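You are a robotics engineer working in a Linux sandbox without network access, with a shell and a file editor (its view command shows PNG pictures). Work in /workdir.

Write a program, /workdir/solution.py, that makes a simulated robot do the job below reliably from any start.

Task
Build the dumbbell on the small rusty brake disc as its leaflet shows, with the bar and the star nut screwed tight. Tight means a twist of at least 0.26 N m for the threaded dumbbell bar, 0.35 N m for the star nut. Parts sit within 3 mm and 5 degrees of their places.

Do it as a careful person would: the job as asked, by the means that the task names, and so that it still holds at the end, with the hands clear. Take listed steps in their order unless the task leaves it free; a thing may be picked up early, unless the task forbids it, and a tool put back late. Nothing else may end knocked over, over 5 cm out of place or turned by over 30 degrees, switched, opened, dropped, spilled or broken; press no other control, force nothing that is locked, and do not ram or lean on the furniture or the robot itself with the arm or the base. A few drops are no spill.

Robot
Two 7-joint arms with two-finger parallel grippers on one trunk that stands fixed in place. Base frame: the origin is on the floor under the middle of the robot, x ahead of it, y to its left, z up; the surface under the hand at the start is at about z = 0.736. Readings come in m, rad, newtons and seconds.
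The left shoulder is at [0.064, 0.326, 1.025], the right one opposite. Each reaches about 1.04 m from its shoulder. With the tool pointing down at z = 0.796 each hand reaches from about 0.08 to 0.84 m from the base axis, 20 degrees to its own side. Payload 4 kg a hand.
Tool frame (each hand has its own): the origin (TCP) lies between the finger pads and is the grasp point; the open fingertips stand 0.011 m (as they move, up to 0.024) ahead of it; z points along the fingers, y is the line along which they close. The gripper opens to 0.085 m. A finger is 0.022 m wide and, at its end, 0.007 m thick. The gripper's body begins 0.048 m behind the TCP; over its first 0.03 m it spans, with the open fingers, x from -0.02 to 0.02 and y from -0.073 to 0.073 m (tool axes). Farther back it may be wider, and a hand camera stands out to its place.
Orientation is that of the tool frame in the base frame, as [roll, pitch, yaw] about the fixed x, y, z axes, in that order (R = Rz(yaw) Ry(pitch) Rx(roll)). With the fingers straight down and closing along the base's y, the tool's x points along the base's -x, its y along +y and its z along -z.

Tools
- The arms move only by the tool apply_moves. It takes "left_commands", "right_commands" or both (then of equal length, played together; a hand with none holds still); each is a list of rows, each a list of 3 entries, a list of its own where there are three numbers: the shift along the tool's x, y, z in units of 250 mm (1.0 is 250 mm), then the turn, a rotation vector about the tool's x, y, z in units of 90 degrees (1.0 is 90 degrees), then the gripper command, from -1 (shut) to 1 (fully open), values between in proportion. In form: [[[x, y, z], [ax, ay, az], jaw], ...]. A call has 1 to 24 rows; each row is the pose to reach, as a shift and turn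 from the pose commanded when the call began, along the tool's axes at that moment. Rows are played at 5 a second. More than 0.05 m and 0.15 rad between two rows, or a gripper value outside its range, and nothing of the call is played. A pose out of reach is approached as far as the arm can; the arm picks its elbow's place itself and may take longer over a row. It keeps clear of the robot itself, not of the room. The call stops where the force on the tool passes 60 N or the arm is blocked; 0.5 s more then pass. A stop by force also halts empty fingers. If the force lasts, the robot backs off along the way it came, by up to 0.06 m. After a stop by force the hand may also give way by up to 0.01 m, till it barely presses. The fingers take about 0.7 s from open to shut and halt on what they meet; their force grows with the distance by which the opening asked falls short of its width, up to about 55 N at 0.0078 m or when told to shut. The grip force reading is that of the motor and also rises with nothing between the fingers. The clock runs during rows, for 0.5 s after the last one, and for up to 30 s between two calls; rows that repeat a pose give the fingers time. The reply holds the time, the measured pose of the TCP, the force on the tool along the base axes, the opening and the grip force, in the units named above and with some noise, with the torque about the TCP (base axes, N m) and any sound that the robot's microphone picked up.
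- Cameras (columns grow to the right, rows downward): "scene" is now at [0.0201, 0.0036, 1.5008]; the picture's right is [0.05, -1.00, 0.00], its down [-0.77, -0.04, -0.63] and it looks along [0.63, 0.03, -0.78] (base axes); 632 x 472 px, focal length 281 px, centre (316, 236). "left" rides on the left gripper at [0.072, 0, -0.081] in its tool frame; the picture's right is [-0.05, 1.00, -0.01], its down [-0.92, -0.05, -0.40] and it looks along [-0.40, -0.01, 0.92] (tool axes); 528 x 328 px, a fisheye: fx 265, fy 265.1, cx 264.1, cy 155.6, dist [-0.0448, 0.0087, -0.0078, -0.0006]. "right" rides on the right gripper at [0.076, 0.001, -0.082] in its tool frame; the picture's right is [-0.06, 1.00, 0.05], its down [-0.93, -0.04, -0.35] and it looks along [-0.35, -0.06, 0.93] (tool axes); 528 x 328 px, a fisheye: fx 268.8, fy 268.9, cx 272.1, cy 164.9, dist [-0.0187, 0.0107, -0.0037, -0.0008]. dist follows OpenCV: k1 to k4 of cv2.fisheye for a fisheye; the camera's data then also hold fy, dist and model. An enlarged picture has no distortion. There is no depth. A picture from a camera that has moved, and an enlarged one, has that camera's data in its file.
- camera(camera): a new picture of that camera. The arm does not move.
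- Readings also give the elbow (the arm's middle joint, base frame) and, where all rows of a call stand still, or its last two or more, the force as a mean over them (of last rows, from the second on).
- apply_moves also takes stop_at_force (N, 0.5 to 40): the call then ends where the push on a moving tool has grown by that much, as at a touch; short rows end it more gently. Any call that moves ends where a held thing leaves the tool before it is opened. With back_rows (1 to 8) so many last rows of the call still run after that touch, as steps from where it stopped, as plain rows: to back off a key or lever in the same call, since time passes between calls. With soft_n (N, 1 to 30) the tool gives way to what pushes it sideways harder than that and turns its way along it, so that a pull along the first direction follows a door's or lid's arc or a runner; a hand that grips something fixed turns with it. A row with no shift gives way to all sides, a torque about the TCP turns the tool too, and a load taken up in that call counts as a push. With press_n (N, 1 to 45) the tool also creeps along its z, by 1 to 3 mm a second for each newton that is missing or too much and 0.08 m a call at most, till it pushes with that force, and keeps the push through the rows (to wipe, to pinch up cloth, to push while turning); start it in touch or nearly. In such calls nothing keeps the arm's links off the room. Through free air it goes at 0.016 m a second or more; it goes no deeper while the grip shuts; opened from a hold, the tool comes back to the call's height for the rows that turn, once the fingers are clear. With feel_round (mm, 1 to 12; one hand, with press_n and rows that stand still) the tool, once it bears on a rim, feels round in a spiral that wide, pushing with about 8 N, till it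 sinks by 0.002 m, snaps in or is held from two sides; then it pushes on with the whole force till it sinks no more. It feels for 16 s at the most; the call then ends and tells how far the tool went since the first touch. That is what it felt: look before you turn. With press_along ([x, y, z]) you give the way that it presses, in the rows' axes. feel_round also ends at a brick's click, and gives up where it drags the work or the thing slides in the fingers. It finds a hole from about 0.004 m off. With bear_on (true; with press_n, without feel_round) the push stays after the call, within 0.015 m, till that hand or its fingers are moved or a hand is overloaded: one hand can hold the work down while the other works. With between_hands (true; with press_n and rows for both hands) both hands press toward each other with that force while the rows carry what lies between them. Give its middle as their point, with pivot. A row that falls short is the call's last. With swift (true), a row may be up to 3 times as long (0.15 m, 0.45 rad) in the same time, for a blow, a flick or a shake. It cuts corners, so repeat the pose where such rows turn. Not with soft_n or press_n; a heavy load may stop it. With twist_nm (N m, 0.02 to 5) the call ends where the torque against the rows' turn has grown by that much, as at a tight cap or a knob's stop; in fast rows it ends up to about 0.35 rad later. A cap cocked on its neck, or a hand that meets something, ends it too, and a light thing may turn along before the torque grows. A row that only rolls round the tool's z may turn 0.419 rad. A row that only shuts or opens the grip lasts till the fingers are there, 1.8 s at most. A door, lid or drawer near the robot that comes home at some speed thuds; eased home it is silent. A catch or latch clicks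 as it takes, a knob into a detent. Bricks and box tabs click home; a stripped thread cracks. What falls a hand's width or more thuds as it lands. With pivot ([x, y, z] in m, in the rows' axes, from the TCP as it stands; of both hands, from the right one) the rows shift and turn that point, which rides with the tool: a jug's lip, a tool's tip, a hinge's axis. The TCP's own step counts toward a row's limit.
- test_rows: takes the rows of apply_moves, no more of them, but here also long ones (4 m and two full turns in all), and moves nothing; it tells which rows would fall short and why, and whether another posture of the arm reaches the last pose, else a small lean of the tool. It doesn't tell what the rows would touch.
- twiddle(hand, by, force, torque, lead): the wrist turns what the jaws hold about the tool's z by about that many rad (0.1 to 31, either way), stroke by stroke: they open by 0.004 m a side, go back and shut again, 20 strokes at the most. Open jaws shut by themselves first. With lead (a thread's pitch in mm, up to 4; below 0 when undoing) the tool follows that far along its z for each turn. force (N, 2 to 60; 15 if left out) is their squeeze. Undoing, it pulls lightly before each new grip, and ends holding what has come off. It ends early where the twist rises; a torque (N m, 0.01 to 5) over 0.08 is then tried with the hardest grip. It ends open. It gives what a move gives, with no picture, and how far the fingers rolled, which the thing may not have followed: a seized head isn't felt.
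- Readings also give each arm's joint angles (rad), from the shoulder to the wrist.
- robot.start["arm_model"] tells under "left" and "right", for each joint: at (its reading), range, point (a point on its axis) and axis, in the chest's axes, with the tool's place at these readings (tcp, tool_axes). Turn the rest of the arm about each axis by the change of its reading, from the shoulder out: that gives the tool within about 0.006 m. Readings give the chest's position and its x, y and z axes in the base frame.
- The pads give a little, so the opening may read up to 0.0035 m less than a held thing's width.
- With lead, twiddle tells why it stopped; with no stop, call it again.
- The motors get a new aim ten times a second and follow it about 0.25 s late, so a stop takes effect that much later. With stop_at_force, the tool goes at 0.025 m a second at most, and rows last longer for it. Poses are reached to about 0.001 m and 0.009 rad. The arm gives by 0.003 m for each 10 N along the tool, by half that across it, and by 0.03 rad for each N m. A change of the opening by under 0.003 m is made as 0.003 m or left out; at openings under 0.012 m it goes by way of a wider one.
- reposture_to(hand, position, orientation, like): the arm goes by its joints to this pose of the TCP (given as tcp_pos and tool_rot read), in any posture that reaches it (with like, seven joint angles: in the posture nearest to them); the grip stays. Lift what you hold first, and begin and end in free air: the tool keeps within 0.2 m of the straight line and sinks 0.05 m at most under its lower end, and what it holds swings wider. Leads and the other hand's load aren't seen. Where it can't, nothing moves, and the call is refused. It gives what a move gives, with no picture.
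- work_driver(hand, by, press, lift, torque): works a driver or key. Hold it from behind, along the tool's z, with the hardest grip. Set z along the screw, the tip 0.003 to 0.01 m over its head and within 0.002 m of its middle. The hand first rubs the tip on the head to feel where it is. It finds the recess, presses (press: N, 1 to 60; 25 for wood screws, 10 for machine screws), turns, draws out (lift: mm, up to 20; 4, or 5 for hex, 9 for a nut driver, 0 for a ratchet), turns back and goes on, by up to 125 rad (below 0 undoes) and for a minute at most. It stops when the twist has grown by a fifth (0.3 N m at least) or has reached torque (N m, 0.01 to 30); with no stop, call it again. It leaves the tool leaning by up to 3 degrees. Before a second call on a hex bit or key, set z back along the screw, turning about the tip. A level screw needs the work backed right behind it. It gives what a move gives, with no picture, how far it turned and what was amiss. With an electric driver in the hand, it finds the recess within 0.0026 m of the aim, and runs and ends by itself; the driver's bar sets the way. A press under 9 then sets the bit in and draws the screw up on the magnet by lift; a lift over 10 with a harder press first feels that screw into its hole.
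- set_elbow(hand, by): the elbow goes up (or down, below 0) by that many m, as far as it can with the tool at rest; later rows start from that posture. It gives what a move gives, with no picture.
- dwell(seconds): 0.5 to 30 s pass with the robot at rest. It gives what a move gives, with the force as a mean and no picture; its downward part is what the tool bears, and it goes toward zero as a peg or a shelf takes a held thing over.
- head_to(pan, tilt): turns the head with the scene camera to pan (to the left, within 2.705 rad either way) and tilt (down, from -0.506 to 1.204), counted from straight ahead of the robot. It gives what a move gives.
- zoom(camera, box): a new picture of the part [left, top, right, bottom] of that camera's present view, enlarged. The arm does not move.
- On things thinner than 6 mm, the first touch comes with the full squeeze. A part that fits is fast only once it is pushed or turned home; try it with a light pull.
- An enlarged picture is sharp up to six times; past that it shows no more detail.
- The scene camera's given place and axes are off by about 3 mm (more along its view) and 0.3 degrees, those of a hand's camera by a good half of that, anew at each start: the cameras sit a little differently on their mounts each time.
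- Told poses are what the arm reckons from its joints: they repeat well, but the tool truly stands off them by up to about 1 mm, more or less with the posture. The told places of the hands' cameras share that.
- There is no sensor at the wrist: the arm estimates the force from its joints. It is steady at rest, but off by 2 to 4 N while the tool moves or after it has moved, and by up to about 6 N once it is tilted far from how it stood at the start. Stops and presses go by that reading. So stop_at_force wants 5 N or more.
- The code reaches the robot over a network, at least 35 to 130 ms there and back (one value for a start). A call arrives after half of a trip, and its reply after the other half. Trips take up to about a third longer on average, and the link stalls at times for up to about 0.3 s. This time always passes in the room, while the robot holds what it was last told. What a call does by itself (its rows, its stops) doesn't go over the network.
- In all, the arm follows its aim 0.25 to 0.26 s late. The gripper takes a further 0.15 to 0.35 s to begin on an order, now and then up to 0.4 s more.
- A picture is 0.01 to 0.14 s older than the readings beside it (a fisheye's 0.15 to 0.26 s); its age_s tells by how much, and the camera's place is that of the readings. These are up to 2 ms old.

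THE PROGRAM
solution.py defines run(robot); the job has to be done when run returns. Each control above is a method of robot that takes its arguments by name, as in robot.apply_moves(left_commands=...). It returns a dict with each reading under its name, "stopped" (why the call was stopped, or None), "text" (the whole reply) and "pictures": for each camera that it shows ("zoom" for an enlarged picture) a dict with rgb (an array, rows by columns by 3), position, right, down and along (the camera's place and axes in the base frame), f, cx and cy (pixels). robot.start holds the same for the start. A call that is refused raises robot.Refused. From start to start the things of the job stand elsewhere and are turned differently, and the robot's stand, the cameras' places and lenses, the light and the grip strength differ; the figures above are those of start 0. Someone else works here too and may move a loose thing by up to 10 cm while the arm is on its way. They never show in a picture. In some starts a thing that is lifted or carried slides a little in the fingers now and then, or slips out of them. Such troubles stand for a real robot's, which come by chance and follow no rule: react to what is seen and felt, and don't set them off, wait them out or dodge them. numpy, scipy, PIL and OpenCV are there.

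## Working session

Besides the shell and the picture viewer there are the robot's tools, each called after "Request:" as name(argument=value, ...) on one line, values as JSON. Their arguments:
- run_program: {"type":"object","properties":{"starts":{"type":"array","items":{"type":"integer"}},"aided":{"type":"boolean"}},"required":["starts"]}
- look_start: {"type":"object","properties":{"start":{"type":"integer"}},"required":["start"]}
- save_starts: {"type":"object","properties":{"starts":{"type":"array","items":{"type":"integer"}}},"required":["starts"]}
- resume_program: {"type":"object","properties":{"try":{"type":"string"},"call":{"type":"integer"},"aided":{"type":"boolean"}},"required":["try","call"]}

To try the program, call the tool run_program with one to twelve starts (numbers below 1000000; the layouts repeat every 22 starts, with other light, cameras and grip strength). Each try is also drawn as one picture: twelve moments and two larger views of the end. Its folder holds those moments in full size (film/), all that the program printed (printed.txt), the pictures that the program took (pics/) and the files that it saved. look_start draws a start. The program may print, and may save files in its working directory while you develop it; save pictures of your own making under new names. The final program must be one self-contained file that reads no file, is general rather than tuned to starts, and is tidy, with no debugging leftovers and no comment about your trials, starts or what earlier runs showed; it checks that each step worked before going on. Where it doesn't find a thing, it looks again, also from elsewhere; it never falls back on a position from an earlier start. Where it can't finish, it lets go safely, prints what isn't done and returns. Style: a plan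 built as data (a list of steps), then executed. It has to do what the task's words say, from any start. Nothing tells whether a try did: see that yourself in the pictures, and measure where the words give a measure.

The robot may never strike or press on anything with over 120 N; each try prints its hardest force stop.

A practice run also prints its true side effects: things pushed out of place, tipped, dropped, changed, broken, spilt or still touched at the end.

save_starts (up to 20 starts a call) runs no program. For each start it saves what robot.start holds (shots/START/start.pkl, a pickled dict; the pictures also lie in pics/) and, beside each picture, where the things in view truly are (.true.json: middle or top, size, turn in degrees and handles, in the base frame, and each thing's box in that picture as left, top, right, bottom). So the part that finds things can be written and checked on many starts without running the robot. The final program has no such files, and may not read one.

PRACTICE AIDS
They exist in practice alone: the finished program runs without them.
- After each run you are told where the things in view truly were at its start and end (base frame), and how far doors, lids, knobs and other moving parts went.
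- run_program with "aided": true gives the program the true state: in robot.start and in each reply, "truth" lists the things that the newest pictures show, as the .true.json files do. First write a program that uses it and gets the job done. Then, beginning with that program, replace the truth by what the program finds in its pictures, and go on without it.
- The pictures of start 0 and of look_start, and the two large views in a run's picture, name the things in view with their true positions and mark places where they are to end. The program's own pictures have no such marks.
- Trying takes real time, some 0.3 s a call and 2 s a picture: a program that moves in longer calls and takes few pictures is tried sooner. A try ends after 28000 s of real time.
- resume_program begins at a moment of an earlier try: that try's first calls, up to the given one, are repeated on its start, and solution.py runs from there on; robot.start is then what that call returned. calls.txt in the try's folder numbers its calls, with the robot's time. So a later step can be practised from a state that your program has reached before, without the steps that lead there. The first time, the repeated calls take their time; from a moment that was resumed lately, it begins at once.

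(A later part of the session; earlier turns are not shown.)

```bash
cd /workdir && wc -l src/*.py dev/hook.py && cat mk.sh && cat dev/hook.py
```

```text
  206 src/a_data.py
  317 src/b_vision.py
  294 src/c_plan.py
  152 src/d_robot.py
  448 src/e_build.py
   65 dev/hook.py
 1482 total
#!/bin/bash
cd /workdir; cat src/*.py dev/hook.py > solution.py && python -c "import ast;ast.parse(open('solution.py').read())"


# ---- development hooks
import pickle, traceback, time
_LOG=open('log.txt','w'); _FITS=[]; _ST={'n':0,'truth':[],'t':0}; _VIEWS=[]
_NAME={'rim':'rusty','hub':'rusty','rusty disc':'rusty','grey disc':'grey','bar':'threaded','bar tip':'threaded','grip':'dumbbell grip','sprocket':'timing','guard':'hand g','washer':'thick brass','star nut':'star','block':'bar block'}
def _log(*a): print(_ST['n'],*a,file=_LOG,flush=True)
def _mm(v): return np.round(np.array(v)*1e3,1).tolist()
def _err(p):
    c=[(np.r_[t['centre'][:2],t['foot_top_z'][0]],t) for t in _ST['truth'] if t['name'].startswith(_NAME.get(p.kind,'?'))]
    if not c: return ''
    f,t=min(c,key=lambda x:np.linalg.norm(x[0]-p.foot)); return f"err {_mm(p.foot-f)} tilt {t['tilt']} yaw {t['yaw']}"
def _rel():
    y={t['name'][:4]:t['yaw'] for t in _ST['truth']}
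    return 'rel %s/%s/%s'%(y.get('rust'),(y.get('thre',0)-y.get('rust',0))%360,(y.get('star',0)-y.get('thre',0))%360)
class _Spy:
    def __init__(s,r): s.r=r; s.start=r.start; s.Refused=r.Refused
    def __getattr__(s,n):
        def f(**k):
            _ST['n']+=1; o=getattr(s.r,n)(**k)
            if o.get('truth'):
                for t in o['truth']:
                    old=[u for u in _ST['truth'] if u['name']==t['name']]; c=np.array(t['centre'])
                    near=min(np.linalg.norm(c-o[h+'_tcp_pos']) for h in SIDE) if 'left_tcp_pos' in o else 1
                    if len(old)==sum(u['name']==t['name'] for u in o['truth']) and near>0.06 and min(np.linalg.norm(c-u['centre']) for u in old)>0.008:
                        _log('JUMP',t['name'],[u['centre'] for u in old],'->',t['centre'],'tilt',t['tilt'],'hand %.2f'%near)
                _ST['truth']=o['truth']
            if n=='apply_moves':
                h='left' if 'left_commands' in k else 'right'
                ex=[l for l in o['text'].split('\n') if not l.startswith(('time_s','left','right','chest','head','stopped'))]
                _log('  mv',h[0],o['time_s'],len(k[h+'_commands']),{a:b for a,b in k.items() if 'comm' not in a and 'along' not in a} or '',o[h+'_tcp_pos'],o[h+'_tool_rot'][2],'F',o[h+'_ft_force'],'Mz',o[h+'_moment'][2],'w',o[h+'_gripper_width'],o[h+'_finger_force'],_rel(),'q',np.round(o[h+'_joint angles'],1).tolist(),(o['stopped'] or '')[:90],ex or '')
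            return o
        return f
_fit=fit
def fit(view,part,reach,depth=0.0,lean=None):
    r=_fit(view,part,reach,depth,lean)
    who=traceback.extract_stack(limit=2)[0].name
    if view.hand or who in('from_head','survey') or reach>0.02:
        _log('FIT',who,'hand' if view.hand else 'head',r.kind,'m %.2f'%r.match,'moved',_mm(r.foot-part.foot),'lean %.1f'%np.degrees(np.arccos(min(1,r.turn[2,2]))),_err(r))
        if view.hand: _FITS.append(dict(n=_ST['n'],who=who,pic=view.picture,eye=view.eye,hand=view.hand,part=vars(part).copy(),res=vars(r).copy(),args=(reach,depth,lean),truth=_ST['truth']))
    return r
def _wrap(cls,name,after):
    old=getattr(cls,name)
    def new(*a,**k):
        t=time.process_time(); r=old(*a,**k); after(r,time.process_time()-t,*a); return r
    setattr(cls,name,new)
def _spot(r,t,b,view):
    _log('SPOT %.1fs'%t,[(p.kind,_mm(p.foot[:2]),round(float(p.match),2),_err(p)[4:].split(' tilt')[0]) for p in b.loose]); _VIEWS.append(dict(n=_ST['n'],pic=view.picture,eye=view.eye,hand=view.hand,base=vars(b.base).copy(),stack=list(b.stack),loose=[vars(p).copy() for p in b.loose],truth=_ST['truth']))
_wrap(Builder,'spot',_spot)
_wrap(Builder,'gauge',lambda r,t,b,*s:_log('BASE',_mm(b.base.foot),'unit %.4f'%(b.base.unit*1e3),b.base.match,_err(b.base),'head',_mm(b.head_error),'cams',[_mm(h.camera_error) for h in b.hands.values()]))
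_wrap(Planner,'job',lambda j,t,*a:_log('JOB %.1fs'%t,j.part.kind,j.hand,_mm(j.part.foot),'heading %.2f'%j.heading,j.tilt,'open',_mm(j.opening)))
_wrap(Builder,'lower',lambda r,t,b,h,p,g,axis,height:_log('LOWERED',p.kind,_mm(b.carried(p,g,h.pose).foot-axis-UP*height*p.unit)))
_print=print
def print(*a,**k):
    _print(*a,**k)
    if 'file' not in k: _log('PRINT',*a)
_wrap(Builder,'wind',lambda r,t,b,h,p,*a:_log('WOUND',p.kind,_rel()))
_tg=Builder.tighten
def _tighten(h,ax,idle,tq,most):
    r=_tg(h,ax,idle,tq,most); _log('TIGHTEN',most,'idle %.2f'%idle,'angle %.2f'%r[0],'twist %.2f'%(r[1] or 0),_rel(),'grip',h.reading('finger_force')); return r
Builder.tighten=staticmethod(_tighten)
_run=run
def run(robot):
    try: _run(_Spy(robot))
    finally: pickle.dump(dict(fits=_FITS,views=_VIEWS),open('data.pkl','wb'))
```

```bash
cd /workdir && cat src/a_data.py && cat src/d_robot.py
```

```text
"""Builds the brake disc dumbbell: screws the bar into the rusty disc, stacks the
parts on it in the leaflet's order and tightens the star nut."""
from contextlib import contextmanager
from dataclasses import dataclass, field, replace
from itertools import islice, product

import cv2
import numpy as np
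from scipy.ndimage import distance_transform_edt, map_coordinates, maximum_filter, minimum
from scipy.optimize import minimize
from scipy.spatial.transform import Rotation

PLAN = [
    {"do": "find", "part": "rusty disc"},
    {"do": "fit", "part": "bar", "rests_at": 11.5},
    {"do": "screw", "part": "bar", "rests_at": 6, "torque": 0.26},
    {"do": "fit", "part": "sprocket", "rests_at": 23},
    {"do": "fit", "part": "guard", "rests_at": 47},
    {"do": "fit", "part": "grip", "rests_at": 59},
    {"do": "fit", "part": "guard", "rests_at": 164},
    {"do": "fit", "part": "sprocket", "rests_at": 176},
    {"do": "fit", "part": "grey disc", "rests_at": 191},
    {"do": "fit", "part": "washer", "rests_at": 241},
    {"do": "fit", "part": "star nut", "rests_at": 261},
    {"do": "screw", "part": "star nut", "rests_at": 250, "torque": 0.35},
]

UP = np.array([0.0, 0.0, 1.0])
SIDE = {"left": 1, "right": -1}
BENCH_GUESS = 0.74
STEEL_ON_WOOD = (-0.5, -0.15, -0.22)


@dataclass(frozen=True)
class Shape:
    """A round part. Lengths, like the plan's heights, are in kit units (about 1 mm,
    measured at each start) and heights count from the part's foot."""
    tubes: tuple           # solid pieces: inner radius, outer radius, bottom, top
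    circles: tuple         # sharp edges: radius, height; the first is the reference
    face: tuple = ()       # rings (radius, height) that show the part's colour
    colour: tuple = ()     # log brightness, red/green and green/blue against the rusty disc
    spread: tuple = ()     # how much each of these may differ
    held_by: tuple = ()    # radius at which it is gripped, height of the fingertips
    tilts: tuple = ()      # leans of the tool that suit it, the best first

    @property
    def radius(self):
        return max(t[1] for t in self.tubes)

    @property
    def height(self):
        return max(t[3] for t in self.tubes)


# At this lean the bar passes in front of the gripper's body and camera.
SLANT = 0.98

SHAPES = {
    "rusty disc": Shape(
        tubes=((58, 85, 24, 29.5), (0, 63, 0, 5), (58, 63, 0, 24), (8.4, 17.7, 0, 19)),
        circles=((84.9, 29.5), (58.2, 29), (17.7, 19), (8.4, 17.5)),
        face=((66, 30), (78, 30)), colour=(0, 0, 0), spread=(0.35, 0.13, 0.17)),
    "grey disc": Shape(
        tubes=((0, 85, 0, 5), (0, 61, 0, 30), (10.5, 18, 30, 50)),
        circles=((17.6, 50), (12.4, 50), (10.5, 48), (61, 30), (85, 5)),
        face=((28, 30), (54, 30), (72, 5), (80, 5)), colour=(-0.05, -0.02, -0.03),
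        spread=(0.35, 0.1, 0.12), held_by=(18, 34), tilts=(0, 0.4)),
    "bar": Shape(
        tubes=((0, 8, 0, 13), (0, 30, 13, 17), (0, 10, 17, 243), (0, 8, 243, 259), (0, 6, 259, 261)),
        circles=((30, 17), (6, 261), (8, 259)),
        face=((18, 17), (25, 17)), colour=(-0.77, 0.06, 0.03), spread=(0.35, 0.16, 0.2),
        held_by=(10, 85), tilts=(1.2,)),
    "grip": Shape(
        tubes=((10.5, 16.4, 0, 105),), circles=((16, 105), (12, 105), (10.5, 103.5), (16.2, 0.3)),
        face=((7, 12), (7, 55), (7, 100)), colour=(-1.19, 0.02, 0.02), spread=(0.4, 0.2, 0.25),
        held_by=(16.5, 50), tilts=(SLANT,)),
    "sprocket": Shape(
        tubes=((10.5, 31, 0, 23.5),), circles=((27, 24), (12, 24), (10.5, 22.5)),
        face=((16, 24), (24, 24)), colour=(-0.48, -0.02, -0.04), spread=(0.28, 0.11, 0.14),
        held_by=(30.7, 3), tilts=(SLANT,)),
    "guard": Shape(
        tubes=((10.5, 27, 0, 12),), circles=((26.7, 12), (12, 12), (10.5, 10.5)),
        face=((16, 12), (22, 12)), colour=(0.05, 1.04, 0.12), spread=(0.45, 0.3, 0.4),
        held_by=(27, 1.5), tilts=(SLANT,)),
    "washer": Shape(
        tubes=((10.5, 24, 0, 9),), circles=((23.6, 9), (12, 9), (10.5, 7.5)),
        face=((15, 9), (20, 9)), colour=(0.3, 0.16, 0.7), spread=(0.45, 0.13, 0.2),
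        held_by=(24, 1.2), tilts=(0, 0.5, SLANT)),
    "star nut": Shape(
        tubes=((8.4, 17, 0, 20), (17, 29, 2, 18)), circles=((16.5, 20), (10, 20), (8.4, 18.5)),
        face=((12, 20), (15, 20)), colour=(0.15, -0.01, 0), spread=(0.8, 0.1, 0.12),
        held_by=(29, 3), tilts=(0, 0.5, SLANT)),
    "rim": Shape(tubes=((58, 85, 24, 29.5),), circles=((84.9, 29.5), (58.2, 29))),
    "hub": Shape(tubes=((8.4, 17.7, 0, 19),), circles=((17.7, 19), (10, 19), (8.4, 17.5))),
    "bar tip": Shape(tubes=((0, 10, 215, 241.5), (0, 8, 241.5, 259), (0, 6, 259, 261)),
                     circles=((6.2, 261), (8, 259), (10, 241.5))),
    "flange": Shape(tubes=((0, 30, 13, 17),), circles=(), held_by=(30, 10)),
    "block": Shape(tubes=((0, 57, 0, 30),), circles=()),
}
LEAFLET_HEIGHT = 0.3
BAR_FOOT_IN_BLOCK = 17
HUB_TOP = 19
BAR_TOP = 267
THREAD_PITCH = 2.0
LOBE = np.pi / 3
STROKE = 4 * LOBE
SWING = 0.6
SURE = 0.12                # twist beyond the asked one that outweighs the reading's noise


class Trouble(Exception):
    """A step did not work out."""


@dataclass(eq=False)
class Part:
    kind: str
    foot: np.ndarray       # middle of its lowest face
    unit: float            # metres to a kit unit
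    turn: np.ndarray = field(default_factory=lambda: np.eye(3))
    match: float = 0.0     # how well its edges agreed with the picture, 0 to 1
    bar: float = 0.0       # how far the bar reaches up through it

    @property
    def shape(self):
        return SHAPES[self.kind]

    def at(self, height):
        return self.foot + self.turn[:, 2] * height * self.unit

    def place(self, points):
        return self.foot + self.unit * np.asarray(points) @ self.turn.T


# ---------------------------------------------------------------- geometry

def rotation(vector):
    return Rotation.from_rotvec(vector).as_matrix()


def rotation_vector(matrix):
    return Rotation.from_matrix(matrix).as_rotvec()


def heading_of(vector):
    return np.arctan2(vector[1], vector[0])


def wrap(angle, period=2 * np.pi):
    return (angle + period / 2) % period - period / 2


def tool(heading, tilt):
    """Fingers leaning from straight down toward heading, with the camera on the upper side."""
    s, c = np.sin(tilt), np.cos(tilt)
    return rotation(heading * UP) @ np.array([[c, 0, s], [0, -1, 0], [s, 0, -c]])


def ring(radius, height, count):
    angle = np.arange(count) * 2 * np.pi / count
    return np.c_[radius * np.cos(angle), radius * np.sin(angle), np.full(count, float(height))]


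def lattice(*axes):
    return np.stack(np.meshgrid(*axes, indexing="ij"), -1)


def fingertip(opening):
    """How far the fingertips stand ahead of the TCP."""
    return np.interp(opening, [0, 0.02, 0.05, 0.07, 0.085], [0.024, 0.0235, 0.020, 0.016, 0.011])


def finger_boxes(opening):
    """Fingers, knuckles and palm as boxes (low corner, high corner) in the tool frame."""
    tip, y = fingertip(opening), opening / 2
    half = [((-0.011, y, tip - 0.008), (0.011, y + 0.007, tip)),
            ((-0.012, y, tip - 0.038), (0.012, y + 0.014, tip - 0.007)),
            ((-0.0195, y, tip - 0.072), (0.0195, y + 0.033, tip - 0.038))]
    mirrored = [((a[0], -b[1], a[2]), (b[0], -a[1], b[2])) for a, b in half]
    return half + mirrored + [((-0.0195, -0.073, -0.105), (0.0195, 0.073, -0.048))]


SHUT_CORNER = np.array([-0.011, 0, 0.024])
WRIST_BOXES = [((-0.038, -0.038, -0.2), (0.038, 0.038, -0.105)),
               ((-0.056, -0.02, -0.126), (-0.03, 0.02, -0.086)),
               ((0.03, -0.02, -0.126), (0.105, 0.02, -0.083)),
               ((0.03, -0.047, -0.175), (0.08, 0.047, -0.139))]


def hand_points(opening):
    """Points over the surface of the hand, in the tool frame."""
    points = []
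    for low, high in finger_boxes(opening) + WRIST_BOXES:
        box = lattice(*[np.linspace(a, b, int((b - a) / 0.012) + 2) for a, b in zip(low, high)])
        points.append(box[((box == low) | (box == high)).any(-1)])
    return np.vstack(points)


def between(start, end, step, turn):
    """Poses along the straight way from start to end, without start itself."""
    shift, spin = end[0] - start[0], rotation_vector(start[1].T @ end[1])
    count = max(1, int(np.ceil(max(np.linalg.norm(shift) / step, np.linalg.norm(spin) / turn))))
    return [(start[0] + shift * i / count, start[1] @ rotation(spin * i / count))
            for i in range(1, count + 1)]


# ------------------------------------------------------------------- robot

class Hand:
    """One arm with its gripper and camera."""

    def __init__(self, robot, name, readings):
        self.robot, self.name, self.readings = robot, name, readings
        self.arm = Arm(robot.start, name)
        self.jaw = 1.0
        self.lens = robot.start["pictures"][name]
        self.mount = (View(self.lens).eye - self.place) @ self.axes, View(self.lens).axes @ self.axes
        self.camera_error = np.zeros(3)

    def reading(self, what):
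        return np.array(self.readings[f"{self.name}_{what}"], float)

    @property
    def place(self):
        return self.reading("tcp_pos")

    @property
    def axes(self):
        return Rotation.from_euler("xyz", self.reading("tool_rot")).as_matrix()

    @property
    def pose(self):
        return self.place, self.axes

    @property
    def opening(self):
        return float(self.reading("gripper_width"))

    def play(self, rows, **options):
        """Plays rows of (shift, turn, jaw) in metres and radians; tells why they stopped."""
        commands = [[(np.array(s) / 0.25).tolist(), (np.array(t) / (np.pi / 2)).tolist(), float(j)]
                    for s, t, j in rows]
        reply = self.robot.apply_moves(**{f"{self.name}_commands": commands}, **options)
        self.readings.update(reply)
        return reply["stopped"]

    def rows_to(self, poses):
        place, axes = self.pose
        return [((p - place) @ axes, rotation_vector(axes.T @ r), self.jaw) for p, r in poses]

    def travel(self, way, step=0.04):
        """Goes through free air by way of these poses."""
        poses = []
        for a, b in zip([self.pose] + way, way):
            if np.linalg.norm(a[0] - b[0]) + np.linalg.norm(a[1] - b[1]) > 1e-6:
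                poses += between(a, b, step, 0.125)
        while poses:
            count = len(poses) if len(poses) < 5 else min(len(poses) - 2, 8)
            leg, poses = poses[:count], poses[count:]
            leg = between(self.pose, leg[0], 0.048, 0.145) + leg[1:]
            stopped = self.play(self.rows_to(leg if poses else leg + leg[-1:] * 2))
            if stopped or self.away_from(leg[-1]) > 0.02:
                raise Trouble(f"the {self.name} hand did not get there ({stopped or 'it fell short'})")

    def away_from(self, pose):
        return np.linalg.norm(np.r_[self.place - pose[0], 0.1 * rotation_vector(self.axes.T @ pose[1])])

    def settle(self, pose):
        for allowed in (0.001, 0.0016):
            if self.away_from(pose) > allowed:
                self.travel([pose])

    def feel(self, pose):
        """Moves slowly to the pose; true if the tool met something on the way.
        The force reading is rough, so a touch counts only if it comes twice at one place."""
        touch = None
        for _ in range(12):
            poses = between(self.pose, pose, 0.04, 0.1)
            stopped = self.play(self.rows_to(poses[:3]), stop_at_force=10 if touch is None else 12)
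            short = self.away_from(poses[:3][-1])
            if "force" not in stopped if stopped else short > 0.012:
                raise Trouble(stopped or f"something holds the {self.name} arm back")
            if touch is not None and np.linalg.norm(self.place - touch) < 0.0012:
                break
            if stopped or short > 0.004:
                touch = self.place
            elif len(poses) <= 3:
                return False
        return True

    def withdraw(self, way):
        """Rises straight up to the way's height and follows it."""
        self.travel([raised(self.pose, max(way[0][0][2] - self.place[2], 0))] + way)

    def grip(self, opening):
        jaw = float(np.clip(opening / 0.0425 - 1, -1, 1))
        if jaw != self.jaw:
            self.jaw = jaw
            self.play([(np.zeros(3), np.zeros(3), jaw)] * 2)

    def roll(self, angle, step, sink=0.0, **options):
        """Turns the tool about its own axis, clockwise from above; tells how far it went and if it stopped."""
        count = int(abs(angle) / step) + 1
        rows = [(sink * UP * i / count, angle * UP * i / count, self.jaw) for i in range(1, count + 1)]
        axes, joint = self.axes, self.reading("joint angles")[6]
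        stopped = self.play(rows, **options)
        roughly = self.reading("joint angles")[6] - joint
        return roughly + wrap(heading_of((axes.T @ self.axes)[:, 0]) - roughly), stopped

    def swing(self, angle, axis):
        """A small clockwise step of the tool round an upright axis."""
        place, axes = self.pose
        shift = rotation(-angle * UP) @ (place - axis) + axis - place
        self.play([(shift @ axes, -angle * UP @ axes, self.jaw)] * 3)

    def twist(self):
        return self.reading("moment")[2]

    def park(self):
        """Goes up and out of the way, wherever the hand is."""
        place = self.arm.rests["upright"][0][0]
        if np.linalg.norm((self.place - place) * (0.2, 1, 1)) > 0.035:
            self.withdraw([(place, self.axes)])

    def rest(self, posture):
        """Takes up a known posture at the resting place."""
        (place, axes), joints = self.arm.rests[posture]
        self.park()
        if np.abs(self.reading("joint angles") - joints).max() > 0.2:
            self.readings.update(self.robot.reposture_to(
                hand=self.name, position=place.tolist(), like=joints.tolist(),
                orientation=Rotation.from_matrix(axes).as_euler("xyz").tolist()))

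    def calibrate(self):
        """Finds where the camera truly sits; the fingers must be fully open."""
        picture = self.robot.camera(camera=self.name)["pictures"][self.name]
        error, match = camera_error(picture, *self.pose)
        if match > 0.4:
            self.camera_error = error

    def look(self, point, radius):
        """An enlarged view of what lies within radius of a point."""
        place, axes = self.pose
        right, down, along = self.mount[1] @ axes.T
        whole = View(dict(self.lens, position=place + axes @ self.mount[0], right=right, down=down, along=along))
        half = np.clip(self.lens["f"] * np.arctan2(radius, np.linalg.norm(point - whole.eye)), 44, 150)
        picture = enlarge(self.robot, self.name, whole, whole.pixels(point), (half, half))
        return View(picture, axes @ self.camera_error, (place, axes, self.opening))


def enlarge(robot, camera, view, centre, half):
    half = np.minimum(half, view.size / 2)
    centre = np.clip(centre, half, view.size - half)
    box = np.r_[centre - half, centre + half].round().astype(int).tolist()
    picture = robot.zoom(camera=camera, box=box)["pictures"]["zoom"]
    return dict(picture, cx=picture["cx"] - 0.5, cy=picture["cy"] - 0.5)
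```

```bash
cd /workdir && cat src/e_build.py
```

```text
class Builder:
    """Carries out the steps of the plan and checks each of them."""

    def __init__(self, robot):
        self.robot = robot
        readings = dict(robot.start)
        self.hands = {name: Hand(robot, name, readings) for name in SIDE}
        self.head = View(robot.start["pictures"]["scene"])
        self.head_error = np.zeros(3)
        self.base = None       # the rusty disc
        self.stack = []        # kind and height of each part on it
        self.loose = []
        self.clutter = 0.0     # heights of the other things on the bench
        self.foreign = None    # their cells, as of when all parts were last seen
        self.failed = []       # jobs whose grasp did not work

    def on_axis(self, kind, height):
        bar = 0 if kind in ("hub", "bar", "bar tip") else BAR_TOP - height
        return Part(kind, self.base.at(height), self.base.unit, bar=bar)

    def built(self):
        return [self.base] + [self.on_axis(kind, z) for kind, z in self.stack]

    def waiting(self):
        return [step["part"] for step in PLAN if step["do"] == "fit"][len(self.stack):]

    def missing(self, kind):
        return sum(p.kind == kind for p in self.loose) < self.waiting().count(kind)

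    def landmark(self):
        """The part of the dumbbell that the head sees best."""
        tops = [part for part in self.built() if part.kind == "grey disc"]
        return tops[0] if tops else replace(self.base, kind="rim")

    def planner(self):
        arms = {name: hand.arm for name, hand in self.hands.items()}
        return Planner(arms, self.built(), self.loose, self.clutter, self.failed)

    # Looking

    def overview(self):
        """The bench as the head sees it, from two enlarged halves."""
        corners = self.head.pixels(lattice([0.27, 0.97], [-0.56, 0.56], [BENCH_GUESS]).reshape(-1, 3))
        top = self.head.pixels(np.array([0.82, 0.1, BENCH_GUESS + 0.3]))
        low, high = np.minimum(corners.min(0), top), corners.max(0)
        half = (high - low) / (3.9, 2)
        halves = [enlarge(self.robot, "scene", self.head, centre, half) for centre in (low + half, high - half)]
        return View(stitch(halves), self.head_error)

    def head_look(self, point, radius):
        half = radius / self.head.pixel_size(point)
        picture = enlarge(self.robot, "scene", self.head, self.head.pixels(point), (1.33 * half, half))
        return View(picture, self.head_error)

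    def from_head(self, part):
        return fit(self.head_look(part.at(30), 0.12), part, 0.012)

    def views_from_above(self):
        """Views of the bench from each hand's camera, high over it."""
        for x in (0.58, 0.42):
            for hand in self.hands.values():
                hand.rest("upright")
                rest = hand.pose
                hand.grip(0.085)
                hand.settle((np.array([x, 0.18 * SIDE[hand.name], rest[0][2] - 0.03]), tool(0, 0.35)))
                picture = self.robot.camera(camera=hand.name)["pictures"][hand.name]
                view = View(picture, hand.axes @ hand.camera_error, (*hand.pose, hand.opening))
                hand.travel([rest])
                yield view

    def spot(self, view):
        """Updates where the loose parts lie; those that this view cannot show keep their places."""
        bench = Bench(view, self.base.foot[2], self.base.unit, self.base)
        waiting, found = self.waiting(), []
        for kind in (k for k in SHAPES if k in waiting):
            known = self.built() + found
            hidden = view.covered(known, 20).astype("f4")
            seen = [p for p in bench.find(kind, waiting.count(kind), known, self.foreign) if p.match > 0.2]
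            kept = [p for p in self.loose if p.kind == kind
                    and all(np.linalg.norm(p.foot - s.foot) > 0.02 for s in seen)
                    and (view.hand or View.sample([hidden], view.pixels(p.foot[None]))[0][0])]
            for part in seen:
                if kind == "star nut":
                    part.turn = rotation(lobe_heading(view, part) * UP)
            found += sorted(seen + kept, key=lambda p: -p.match)[:waiting.count(kind)]
        blocks = [Part("block", p.at(-BAR_FOOT_IN_BLOCK), p.unit) for p in found if p.kind == "bar"]
        self.loose = found + (blocks or [p for p in self.loose if p.kind == "block"])
        return bench

    def survey(self, needed=None):
        """Sees where everything lies now; looks from elsewhere for a needed part that is not seen."""
        for hand in self.hands.values():
            hand.park()
        view = self.overview()
        mark = self.landmark()
        seen = fit(view, mark, 0.015)
        if seen.match < 0.35:
            around = lattice(*[np.arange(-0.1, 0.11, 0.05)] * 2, [0]).reshape(-1, 3)
            seen = max((fit(view, replace(mark, foot=mark.foot + a), 0.03) for a in around), key=lambda p: p.match)
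            if seen.match < 0.25:
                raise Trouble("the dumbbell is not to be seen")
        self.base = replace(self.base, foot=self.base.foot + seen.foot - mark.foot)
        bench = self.spot(view)
        views = self.views_from_above()
        while needed and not any(p.kind == needed for p in self.loose):
            view = next(views, None)
            if view is None:
                raise Trouble(f"the {needed} is not to be seen")
            self.spot(view)
        self.clutter = bench.clutter(self.built(), self.loose, self.clutter)
        if not any(map(self.missing, SHAPES)):
            cells = cv2.morphologyEx((self.clutter > 0).astype("u1"), cv2.MORPH_CLOSE, np.ones((15, 15), "u1"))
            self.foreign = maximum_filter(cells, 5) > 0
        return bench

    def sight(self, hand, part, reach, depth=0.0):
        """Measures a part closely with a hand's camera."""
        radius, height = part.shape.circles[0]
        radius = max(radius, min(part.shape.radius, 45)) + 10 * (part.kind == "grip")
        for _ in range(2):
            view = hand.look(part.at(height), radius * part.unit + reach)
            seen = fit(view, part, reach, depth)
            if seen.match > 0.24:
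                if part.kind == "star nut":
                    seen.turn = rotation(lobe_heading(view, seen) * UP)
                return seen
        raise Trouble(f"the {part.kind} is not where it was expected")

    def sight_axis(self, hand):
        """Where this hand has to go to be over the dumbbell's axis, at the bench's height."""
        kind, height = self.stack[-1] if self.stack else ("hub", 0)
        if kind not in ("hub", "grey disc", "washer", "star nut"):
            kind, height = "bar tip", self.stack[0][1]
        return self.sight(hand, self.on_axis(kind, height), 0.008).at(-height)

    # Finding the rusty disc

    def find(self, step):
        """Looks at the rusty disc and touches it, to gauge the kit, the bench and the cameras."""
        for hand in self.hands.values():
            hand.rest("upright")
            hand.grip(0.085)
            hand.calibrate()
        disc = find_rusty_disc(self.overview())
        disc = disc or next(filter(None, map(find_rusty_disc, self.views_from_above())), None)
        if disc is None:
            raise Trouble("the rusty disc is not to be seen")
        hand = self.hands["left"]
        rest = hand.pose
        hand.travel([(disc.foot + [-0.09, 0.02, 0.37], tool(0, 0.25))])
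        view = hand.look(disc.foot, 0.12)
        hand.travel([rest])
        from_head = View(self.head_look(disc.foot, 0.13).picture)
        disc = fit(view, disc, 0.024, 0.024)
        if min(disc.match, fit(from_head, disc, 0.024).match) < 0.35:
            raise Trouble("the rusty disc is not where it was")
        self.gauge(disc, view.eye, from_head, BENCH_GUESS + 30 * disc.unit)
        self.survey()
        name, way = self.planner().steadying()
        mark = self.from_head(self.base)
        with self.steadied(name, way) as rim_height:
            pass
        self.check_unmoved(mark)
        self.gauge(disc, view.eye, from_head, rim_height)

    def gauge(self, disc, eye, from_head, rim_height):
        """The disc as a hand saw it from eye gets its true distance and size by the height of its rim."""
        gain = (eye[2] - rim_height) / (eye[2] - disc.at(30)[2])
        self.base = replace(disc, foot=eye + gain * (disc.foot - eye), unit=gain * disc.unit)
        self.head_error = self.base.foot - fit(from_head, self.base, 0.024).foot
        self.loose, self.clutter, self.foreign = [], 0.0, None

    @contextmanager
    def steadied(self, name, way):
        """Keeps a hand's shut fingers pressing on the rusty disc's rim; gives the rim's height."""
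        hand = self.hands[name]
        hand.rest("slanted")
        hand.grip(0)
        try:
            hand.travel(way[1:])
            hand.play(hand.rows_to([hand.pose] * 12), press_n=25, bear_on=True,
                      press_along=(-UP @ hand.axes).tolist())
            height = (hand.place + hand.axes @ SHUT_CORNER)[2]
            if hand.reading("ft_force")[2] < 12 or abs(height - self.base.at(30)[2]) > 0.017:
                raise Trouble("the steadying hand missed the rusty disc's rim")
            yield height
        finally:
            hand.travel([raised(hand.pose, 0.02)])
            hand.withdraw(way[-2::-1])

    def check_unmoved(self, mark):
        now = self.from_head(mark)
        if now.match < 0.2 or np.linalg.norm(now.foot - mark.foot) > 0.0045:
            raise Trouble("the rusty disc has been moved")

    # Putting a part on

    def fit(self, step):
        kind, height = step["part"], step["rests_at"]
        try:
            self.bring(kind, height)
        except Trouble:
            # A part that leaves the fingers on the bar may have slid home by itself.
            bench = self.survey()
            if not (self.missing(kind) and bench.shows(self.on_axis(kind, height))):
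                raise
        self.stack.append((kind, height))

    def bring(self, kind, height):
        self.survey(kind)
        job = self.planner().job(kind, height)
        hand = self.hands[job.hand]
        hand.rest(job.posture)
        hand.grip(0.085 if kind == "bar" else job.opening)
        mark = self.from_head(self.landmark())
        way_out = job.leave[-1:]
        try:
            hand.travel(job.enter)
            way_out = job.enter[:1] + way_out
            axis = self.sight_axis(hand)
            hand.grip(job.opening)
            hand.travel(job.fetch)
            way_out = job.fetch[::-1] + way_out
            part, grasp = self.pick_up(hand, job)
            try:
                hand.travel(job.carry, step=0.03)
                self.check_unmoved(mark)
                self.lower(hand, part, grasp, axis, height)
            except Trouble:
                self.put_back(hand, job, grasp)
                raise
            way_out = job.leave
            hand.grip(job.opening)
            seated = replace(self.on_axis(kind, height), foot=axis + height * part.unit * UP)
            part = self.sight(hand, seated, 0.004, 0.0 if kind == "bar" else 0.012)
            if abs(part.foot[2] - seated.foot[2]) > 0.006:
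                raise Trouble(f"the {kind} does not sit at its height")
        finally:
            hand.withdraw(onward(way_out, hand.place))

    @staticmethod
    def holds(hand, part):
        return abs(hand.opening - 2 * part.shape.held_by[0] * part.unit + 0.001) < 0.004

    def pick_up(self, hand, job):
        """Looks at the part from just above and grips it; gives the part and the tool's pose."""
        kind, heading = job.part.kind, job.heading
        self.loose.remove(job.part)
        self.failed.append(job)
        top = replace(job.part, kind="bar tip" if kind == "bar" else kind)
        part = replace(self.sight(hand, top, 0.014), kind=kind)
        if kind == "star nut":
            heading += wrap(heading_of(part.turn[:, 1]) - heading, LOBE)
        grasp = grasp_pose(part, heading, job.tilt)
        hand.settle(raised(grasp, hand.place[2] - grasp[0][2]))
        if hand.feel(grasp) and hand.place[2] > grasp[0][2] + 0.0015:
            raise Trouble(f"the fingers met something beside the {kind}")
        hand.settle(grasp)
        hand.grip(0)
        if not self.holds(hand, part):
            hand.grip(job.opening)
            raise Trouble(f"the fingers did not close on the {kind}")
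        self.failed.pop()
        across = hand.axes[:, 1]
        return replace(part, foot=part.foot - across * (across @ (part.foot - hand.place))), hand.pose

    @staticmethod
    def put_back(hand, job, grasp):
        """Sets a part that is still held down where it came from, and lets go."""
        if hand.opening > job.part.shape.held_by[0] * job.part.unit:
            hand.withdraw(onward(job.carry[::-1], hand.place))
            hand.settle(raised(grasp, 0.03))
            hand.feel(raised(grasp, -0.001))
        hand.grip(job.opening)

    @staticmethod
    def carried(part, then, now):
        """A held part after the tool went from one pose to another."""
        turn = now[1] @ then[1].T
        return replace(part, foot=now[0] + turn @ (part.foot - then[0]), turn=turn @ part.turn)

    def in_hand(self, hand, part):
        """Measures how the held part lies in the fingers now."""
        if not self.holds(hand, part):
            raise Trouble(f"the {part.kind} has slipped in the fingers")
        bar = part.kind == "bar"
        view = hand.look(part.at(part.shape.circles[0][1]), 0.08 if bar else 0.045)
        level = fit(view, part, 0.009, 0.0 if bar else 0.012)
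        leaning = fit(view, level, 0.004, 0.0 if bar else 0.006, lean=hand.axes[:, 1])
        best = leaning if leaning.match > level.match + 0.04 else level
        return best if best.match > 0.18 else part

    def lower(self, hand, part, grasp, axis, height):
        """Lines the held part up with the axis and lowers it until it rests at its height."""
        mouth = (HUB_TOP if part.kind == "bar" else BAR_TOP) * part.unit
        seat = height * part.unit

        def probe(aside):
            """How high the part's foot gets stopped when it is lowered this far off the axis."""
            upright = rotation(np.cross(part.turn[:, 2], UP))
            lowest = axis + aside + upright @ (grasp[0] - part.foot), upright @ grasp[1]
            hand.settle(raised(lowest, mouth + 0.02))
            hand.feel(raised(lowest, seat - 0.005))
            return self.carried(part, grasp, hand.pose).foot[2] - axis[2]

        for number, aside in enumerate(np.vstack([np.zeros((2, 3)), ring(0.002, 0, 4), ring(0.004, 0, 6)])):
            part, grasp = self.in_hand(hand, self.carried(part, grasp, hand.pose)), hand.pose
            reached = probe(aside)
            if reached < seat + 0.003:
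                return
            hand.travel([raised(hand.pose, mouth + 0.02 - reached)], step=0.015)
            if part.kind == "bar" and number == 0:
                # The fingers hide how far the bar has slid down; a touch on the hub's face tells.
                reached = probe(np.cross(UP, hand.axes[:, 1]) * 13 * part.unit)
                part = replace(part, foot=part.foot + (mouth - reached) * UP)
                hand.travel([raised(hand.pose, 0.02)])
        raise Trouble(f"the {part.kind} does not go on")

    # Screwing

    def screw(self, step):
        """One hand steadies the rusty disc while the other screws the top part down."""
        kind, height, torque = step["part"], step["rests_at"], step["torque"]
        self.survey()
        name, way = self.planner().steadying()
        hand = next(h for h in self.hands.values() if h.name != name)
        hand.rest("upright")
        with self.steadied(name, way):
            twist = self.screw_from_above(hand, height, torque)
        self.stack[-1] = kind, height
        if kind == "bar" and twist < torque + SURE:
            twist = self.wrench(height, torque)
        if twist < torque:
            raise Trouble(f"the {kind} does not get tight")

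    def screw_from_above(self, hand, seat, torque):
        """Screws the top part down to its seat; gives the twist that it has held."""
        kind, height = self.stack[-1]
        top = self.on_axis("bar tip" if kind == "bar" else kind, height)
        rest, axes = hand.pose, tool(heading_of(self.base.foot - hand.arm.points[1]), 0)
        lookout = top.at(top.shape.height) + 0.05 * UP - 0.06 * axes[:, 0], axes
        opening = 2 * SHAPES[kind].held_by[0] * top.unit + 0.016
        hand.grip(opening)
        try:
            hand.travel([lookout])
            top = self.sight(hand, top, 0.008, 0.014)
            left = max((top.foot[2] - self.base.foot[2]) / top.unit - seat, 0)
            twist = self.wind(hand, replace(top, kind=kind), left / THREAD_PITCH * 2 * np.pi, torque)
            hand.withdraw([(top.at(top.shape.height) + 0.025 * UP, hand.axes), lookout])
            home = replace(self.on_axis(top.kind, seat), foot=top.at(-left))
            if self.sight(hand, home, 0.009, 0.014).foot[2] > home.foot[2] + 0.003:
                raise Trouble(f"the {kind} has not gone all the way down")
            return twist
        finally:
            hand.grip(opening)
            hand.withdraw([raised(lookout, -0.02), rest])

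    def wind(self, hand, part, expected, torque):
        """Turns the part clockwise, stroke by stroke, until it stops; gives the twist that it held."""
        nut = part.kind == "star nut"
        opening, width = hand.opening, 2 * part.shape.held_by[0] * part.unit
        grasp = part.at(4 if nut else 212) + fingertip(width) * UP, tool(heading_of(hand.axes[:, 0]), 0)
        hand.settle((part.at(part.shape.height) + 0.025 * UP, grasp[1]))
        if hand.feel(grasp):
            raise Trouble(f"the fingers met something beside the {part.kind}")
        hand.settle(grasp)
        back = 2.0 + nut * wrap(heading_of(part.turn[:, 1]) - heading_of(hand.axes[:, 0]) - 2.0, LOBE)
        lead = THREAD_PITCH * part.unit / (2 * np.pi)
        turned, rolled, idles, twists = 0.0, 0.0, [], []
        while turned < expected + 4 * np.pi and len(twists) <= nut and max(twists, default=0.0) < torque + SURE:
            rolled += hand.roll(-back, 0.4)[0]
            idles.append(hand.twist())
            hand.grip(0)
            idles.append(hand.twist())
            if not self.holds(hand, part):
                raise Trouble(f"the fingers did not close on the {part.kind}")
            stroke, twist = 0.0, None
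            while stroke < STROKE - 0.05 and twist is None:
                ahead, left = expected - 3.5 - turned - stroke, STROKE - stroke
                angle, step, limit = (min(left, ahead), 0.28, 0.5) if ahead > 0.3 else (min(left, 2.1), 0.11, 0.22)
                went, stopped = hand.roll(angle, step, sink=angle * lead, twist_nm=limit)
                stroke += went
                if stopped or hand.twist() - np.mean(idles) > 0.17:
                    went, twist = self.tighten(hand, hand.place, np.mean(idles), torque, 0.8)
                    stroke += went
            hand.grip(opening)
            idles.append(hand.twist())
            turned, rolled, back = turned + stroke, rolled + stroke, max(round(stroke / LOBE), 1) * LOBE
            twists += [twist] * (twist is not None)
        hand.roll(-rolled, 0.4)
        return max(twists, default=0.0)

    def wrench(self, height, torque):
        """Tightens the bar by its flange, where weak fingers have more leverage than on its shaft."""
        self.survey()
        flange, planner = self.on_axis("flange", height), self.planner()
        name, way = planner.wrenching(flange)
        hand, opening = self.hands[name], 2 * flange.shape.radius * flange.unit + 0.014
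        hand.rest("slanted")
        hand.grip(opening)
        with self.steadied(*planner.steadying(busy=name)):
            try:
                hand.travel(way[1:2])
                axis = self.sight_axis(hand)
                way[1:] = [(place + axis - self.base.foot, axes) for place, axes in way[1:]]
                hand.travel(way[1:-1], step=0.025)
                hand.feel(way[-1])
                idles = []
                for _ in range(4):
                    hand.swing(0.0, axis)
                    idles.append(hand.twist())
                hand.grip(0)
                if not self.holds(hand, flange):
                    raise Trouble("the fingers did not close on the bar's flange")
                return self.tighten(hand, axis, np.mean(idles), torque, SWING)[1] or 0.0
            finally:
                hand.grip(opening)
                hand.withdraw(way[1::-1])

    @staticmethod
    def tighten(hand, axis, idle, torque, most):
        """Turns on in small steps, feeling the twist at rest. Gives the angle and the
        twist that was held, which is None if the part still runs freely."""
        step, twists, means = 0.05, [], []
        while len(twists) * step < most and max(means[:-3], default=0.0) < torque + SURE:
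            hand.swing(step, axis)
            twists.append(hand.twist() - idle)
            means.append(sum(twists[-3:]) / 3)
            if len(twists) > 1 and min(twists[-2:]) > torque + 2 * SURE:
                return len(twists) * step, min(twists[-2:])
            if len(twists) > 2 and max(means[-5:]) < 0.11:
                return len(twists) * step, None
        return len(twists) * step, max(means)


def run(robot):
    builder = Builder(robot)
    for number, step in enumerate(PLAN):
        for _ in range(4):
            try:
                getattr(builder, step["do"])(step)
                break
            except (Trouble, robot.Refused) as trouble:
                print(f"{step['do']} {step['part']}: {trouble}")
        else:
            print("Not done:", ", ".join(f"{s['do']} {s['part']}" for s in PLAN[number:]))
            return
    print("The dumbbell is built, with the bar and the star nut tight.")
```

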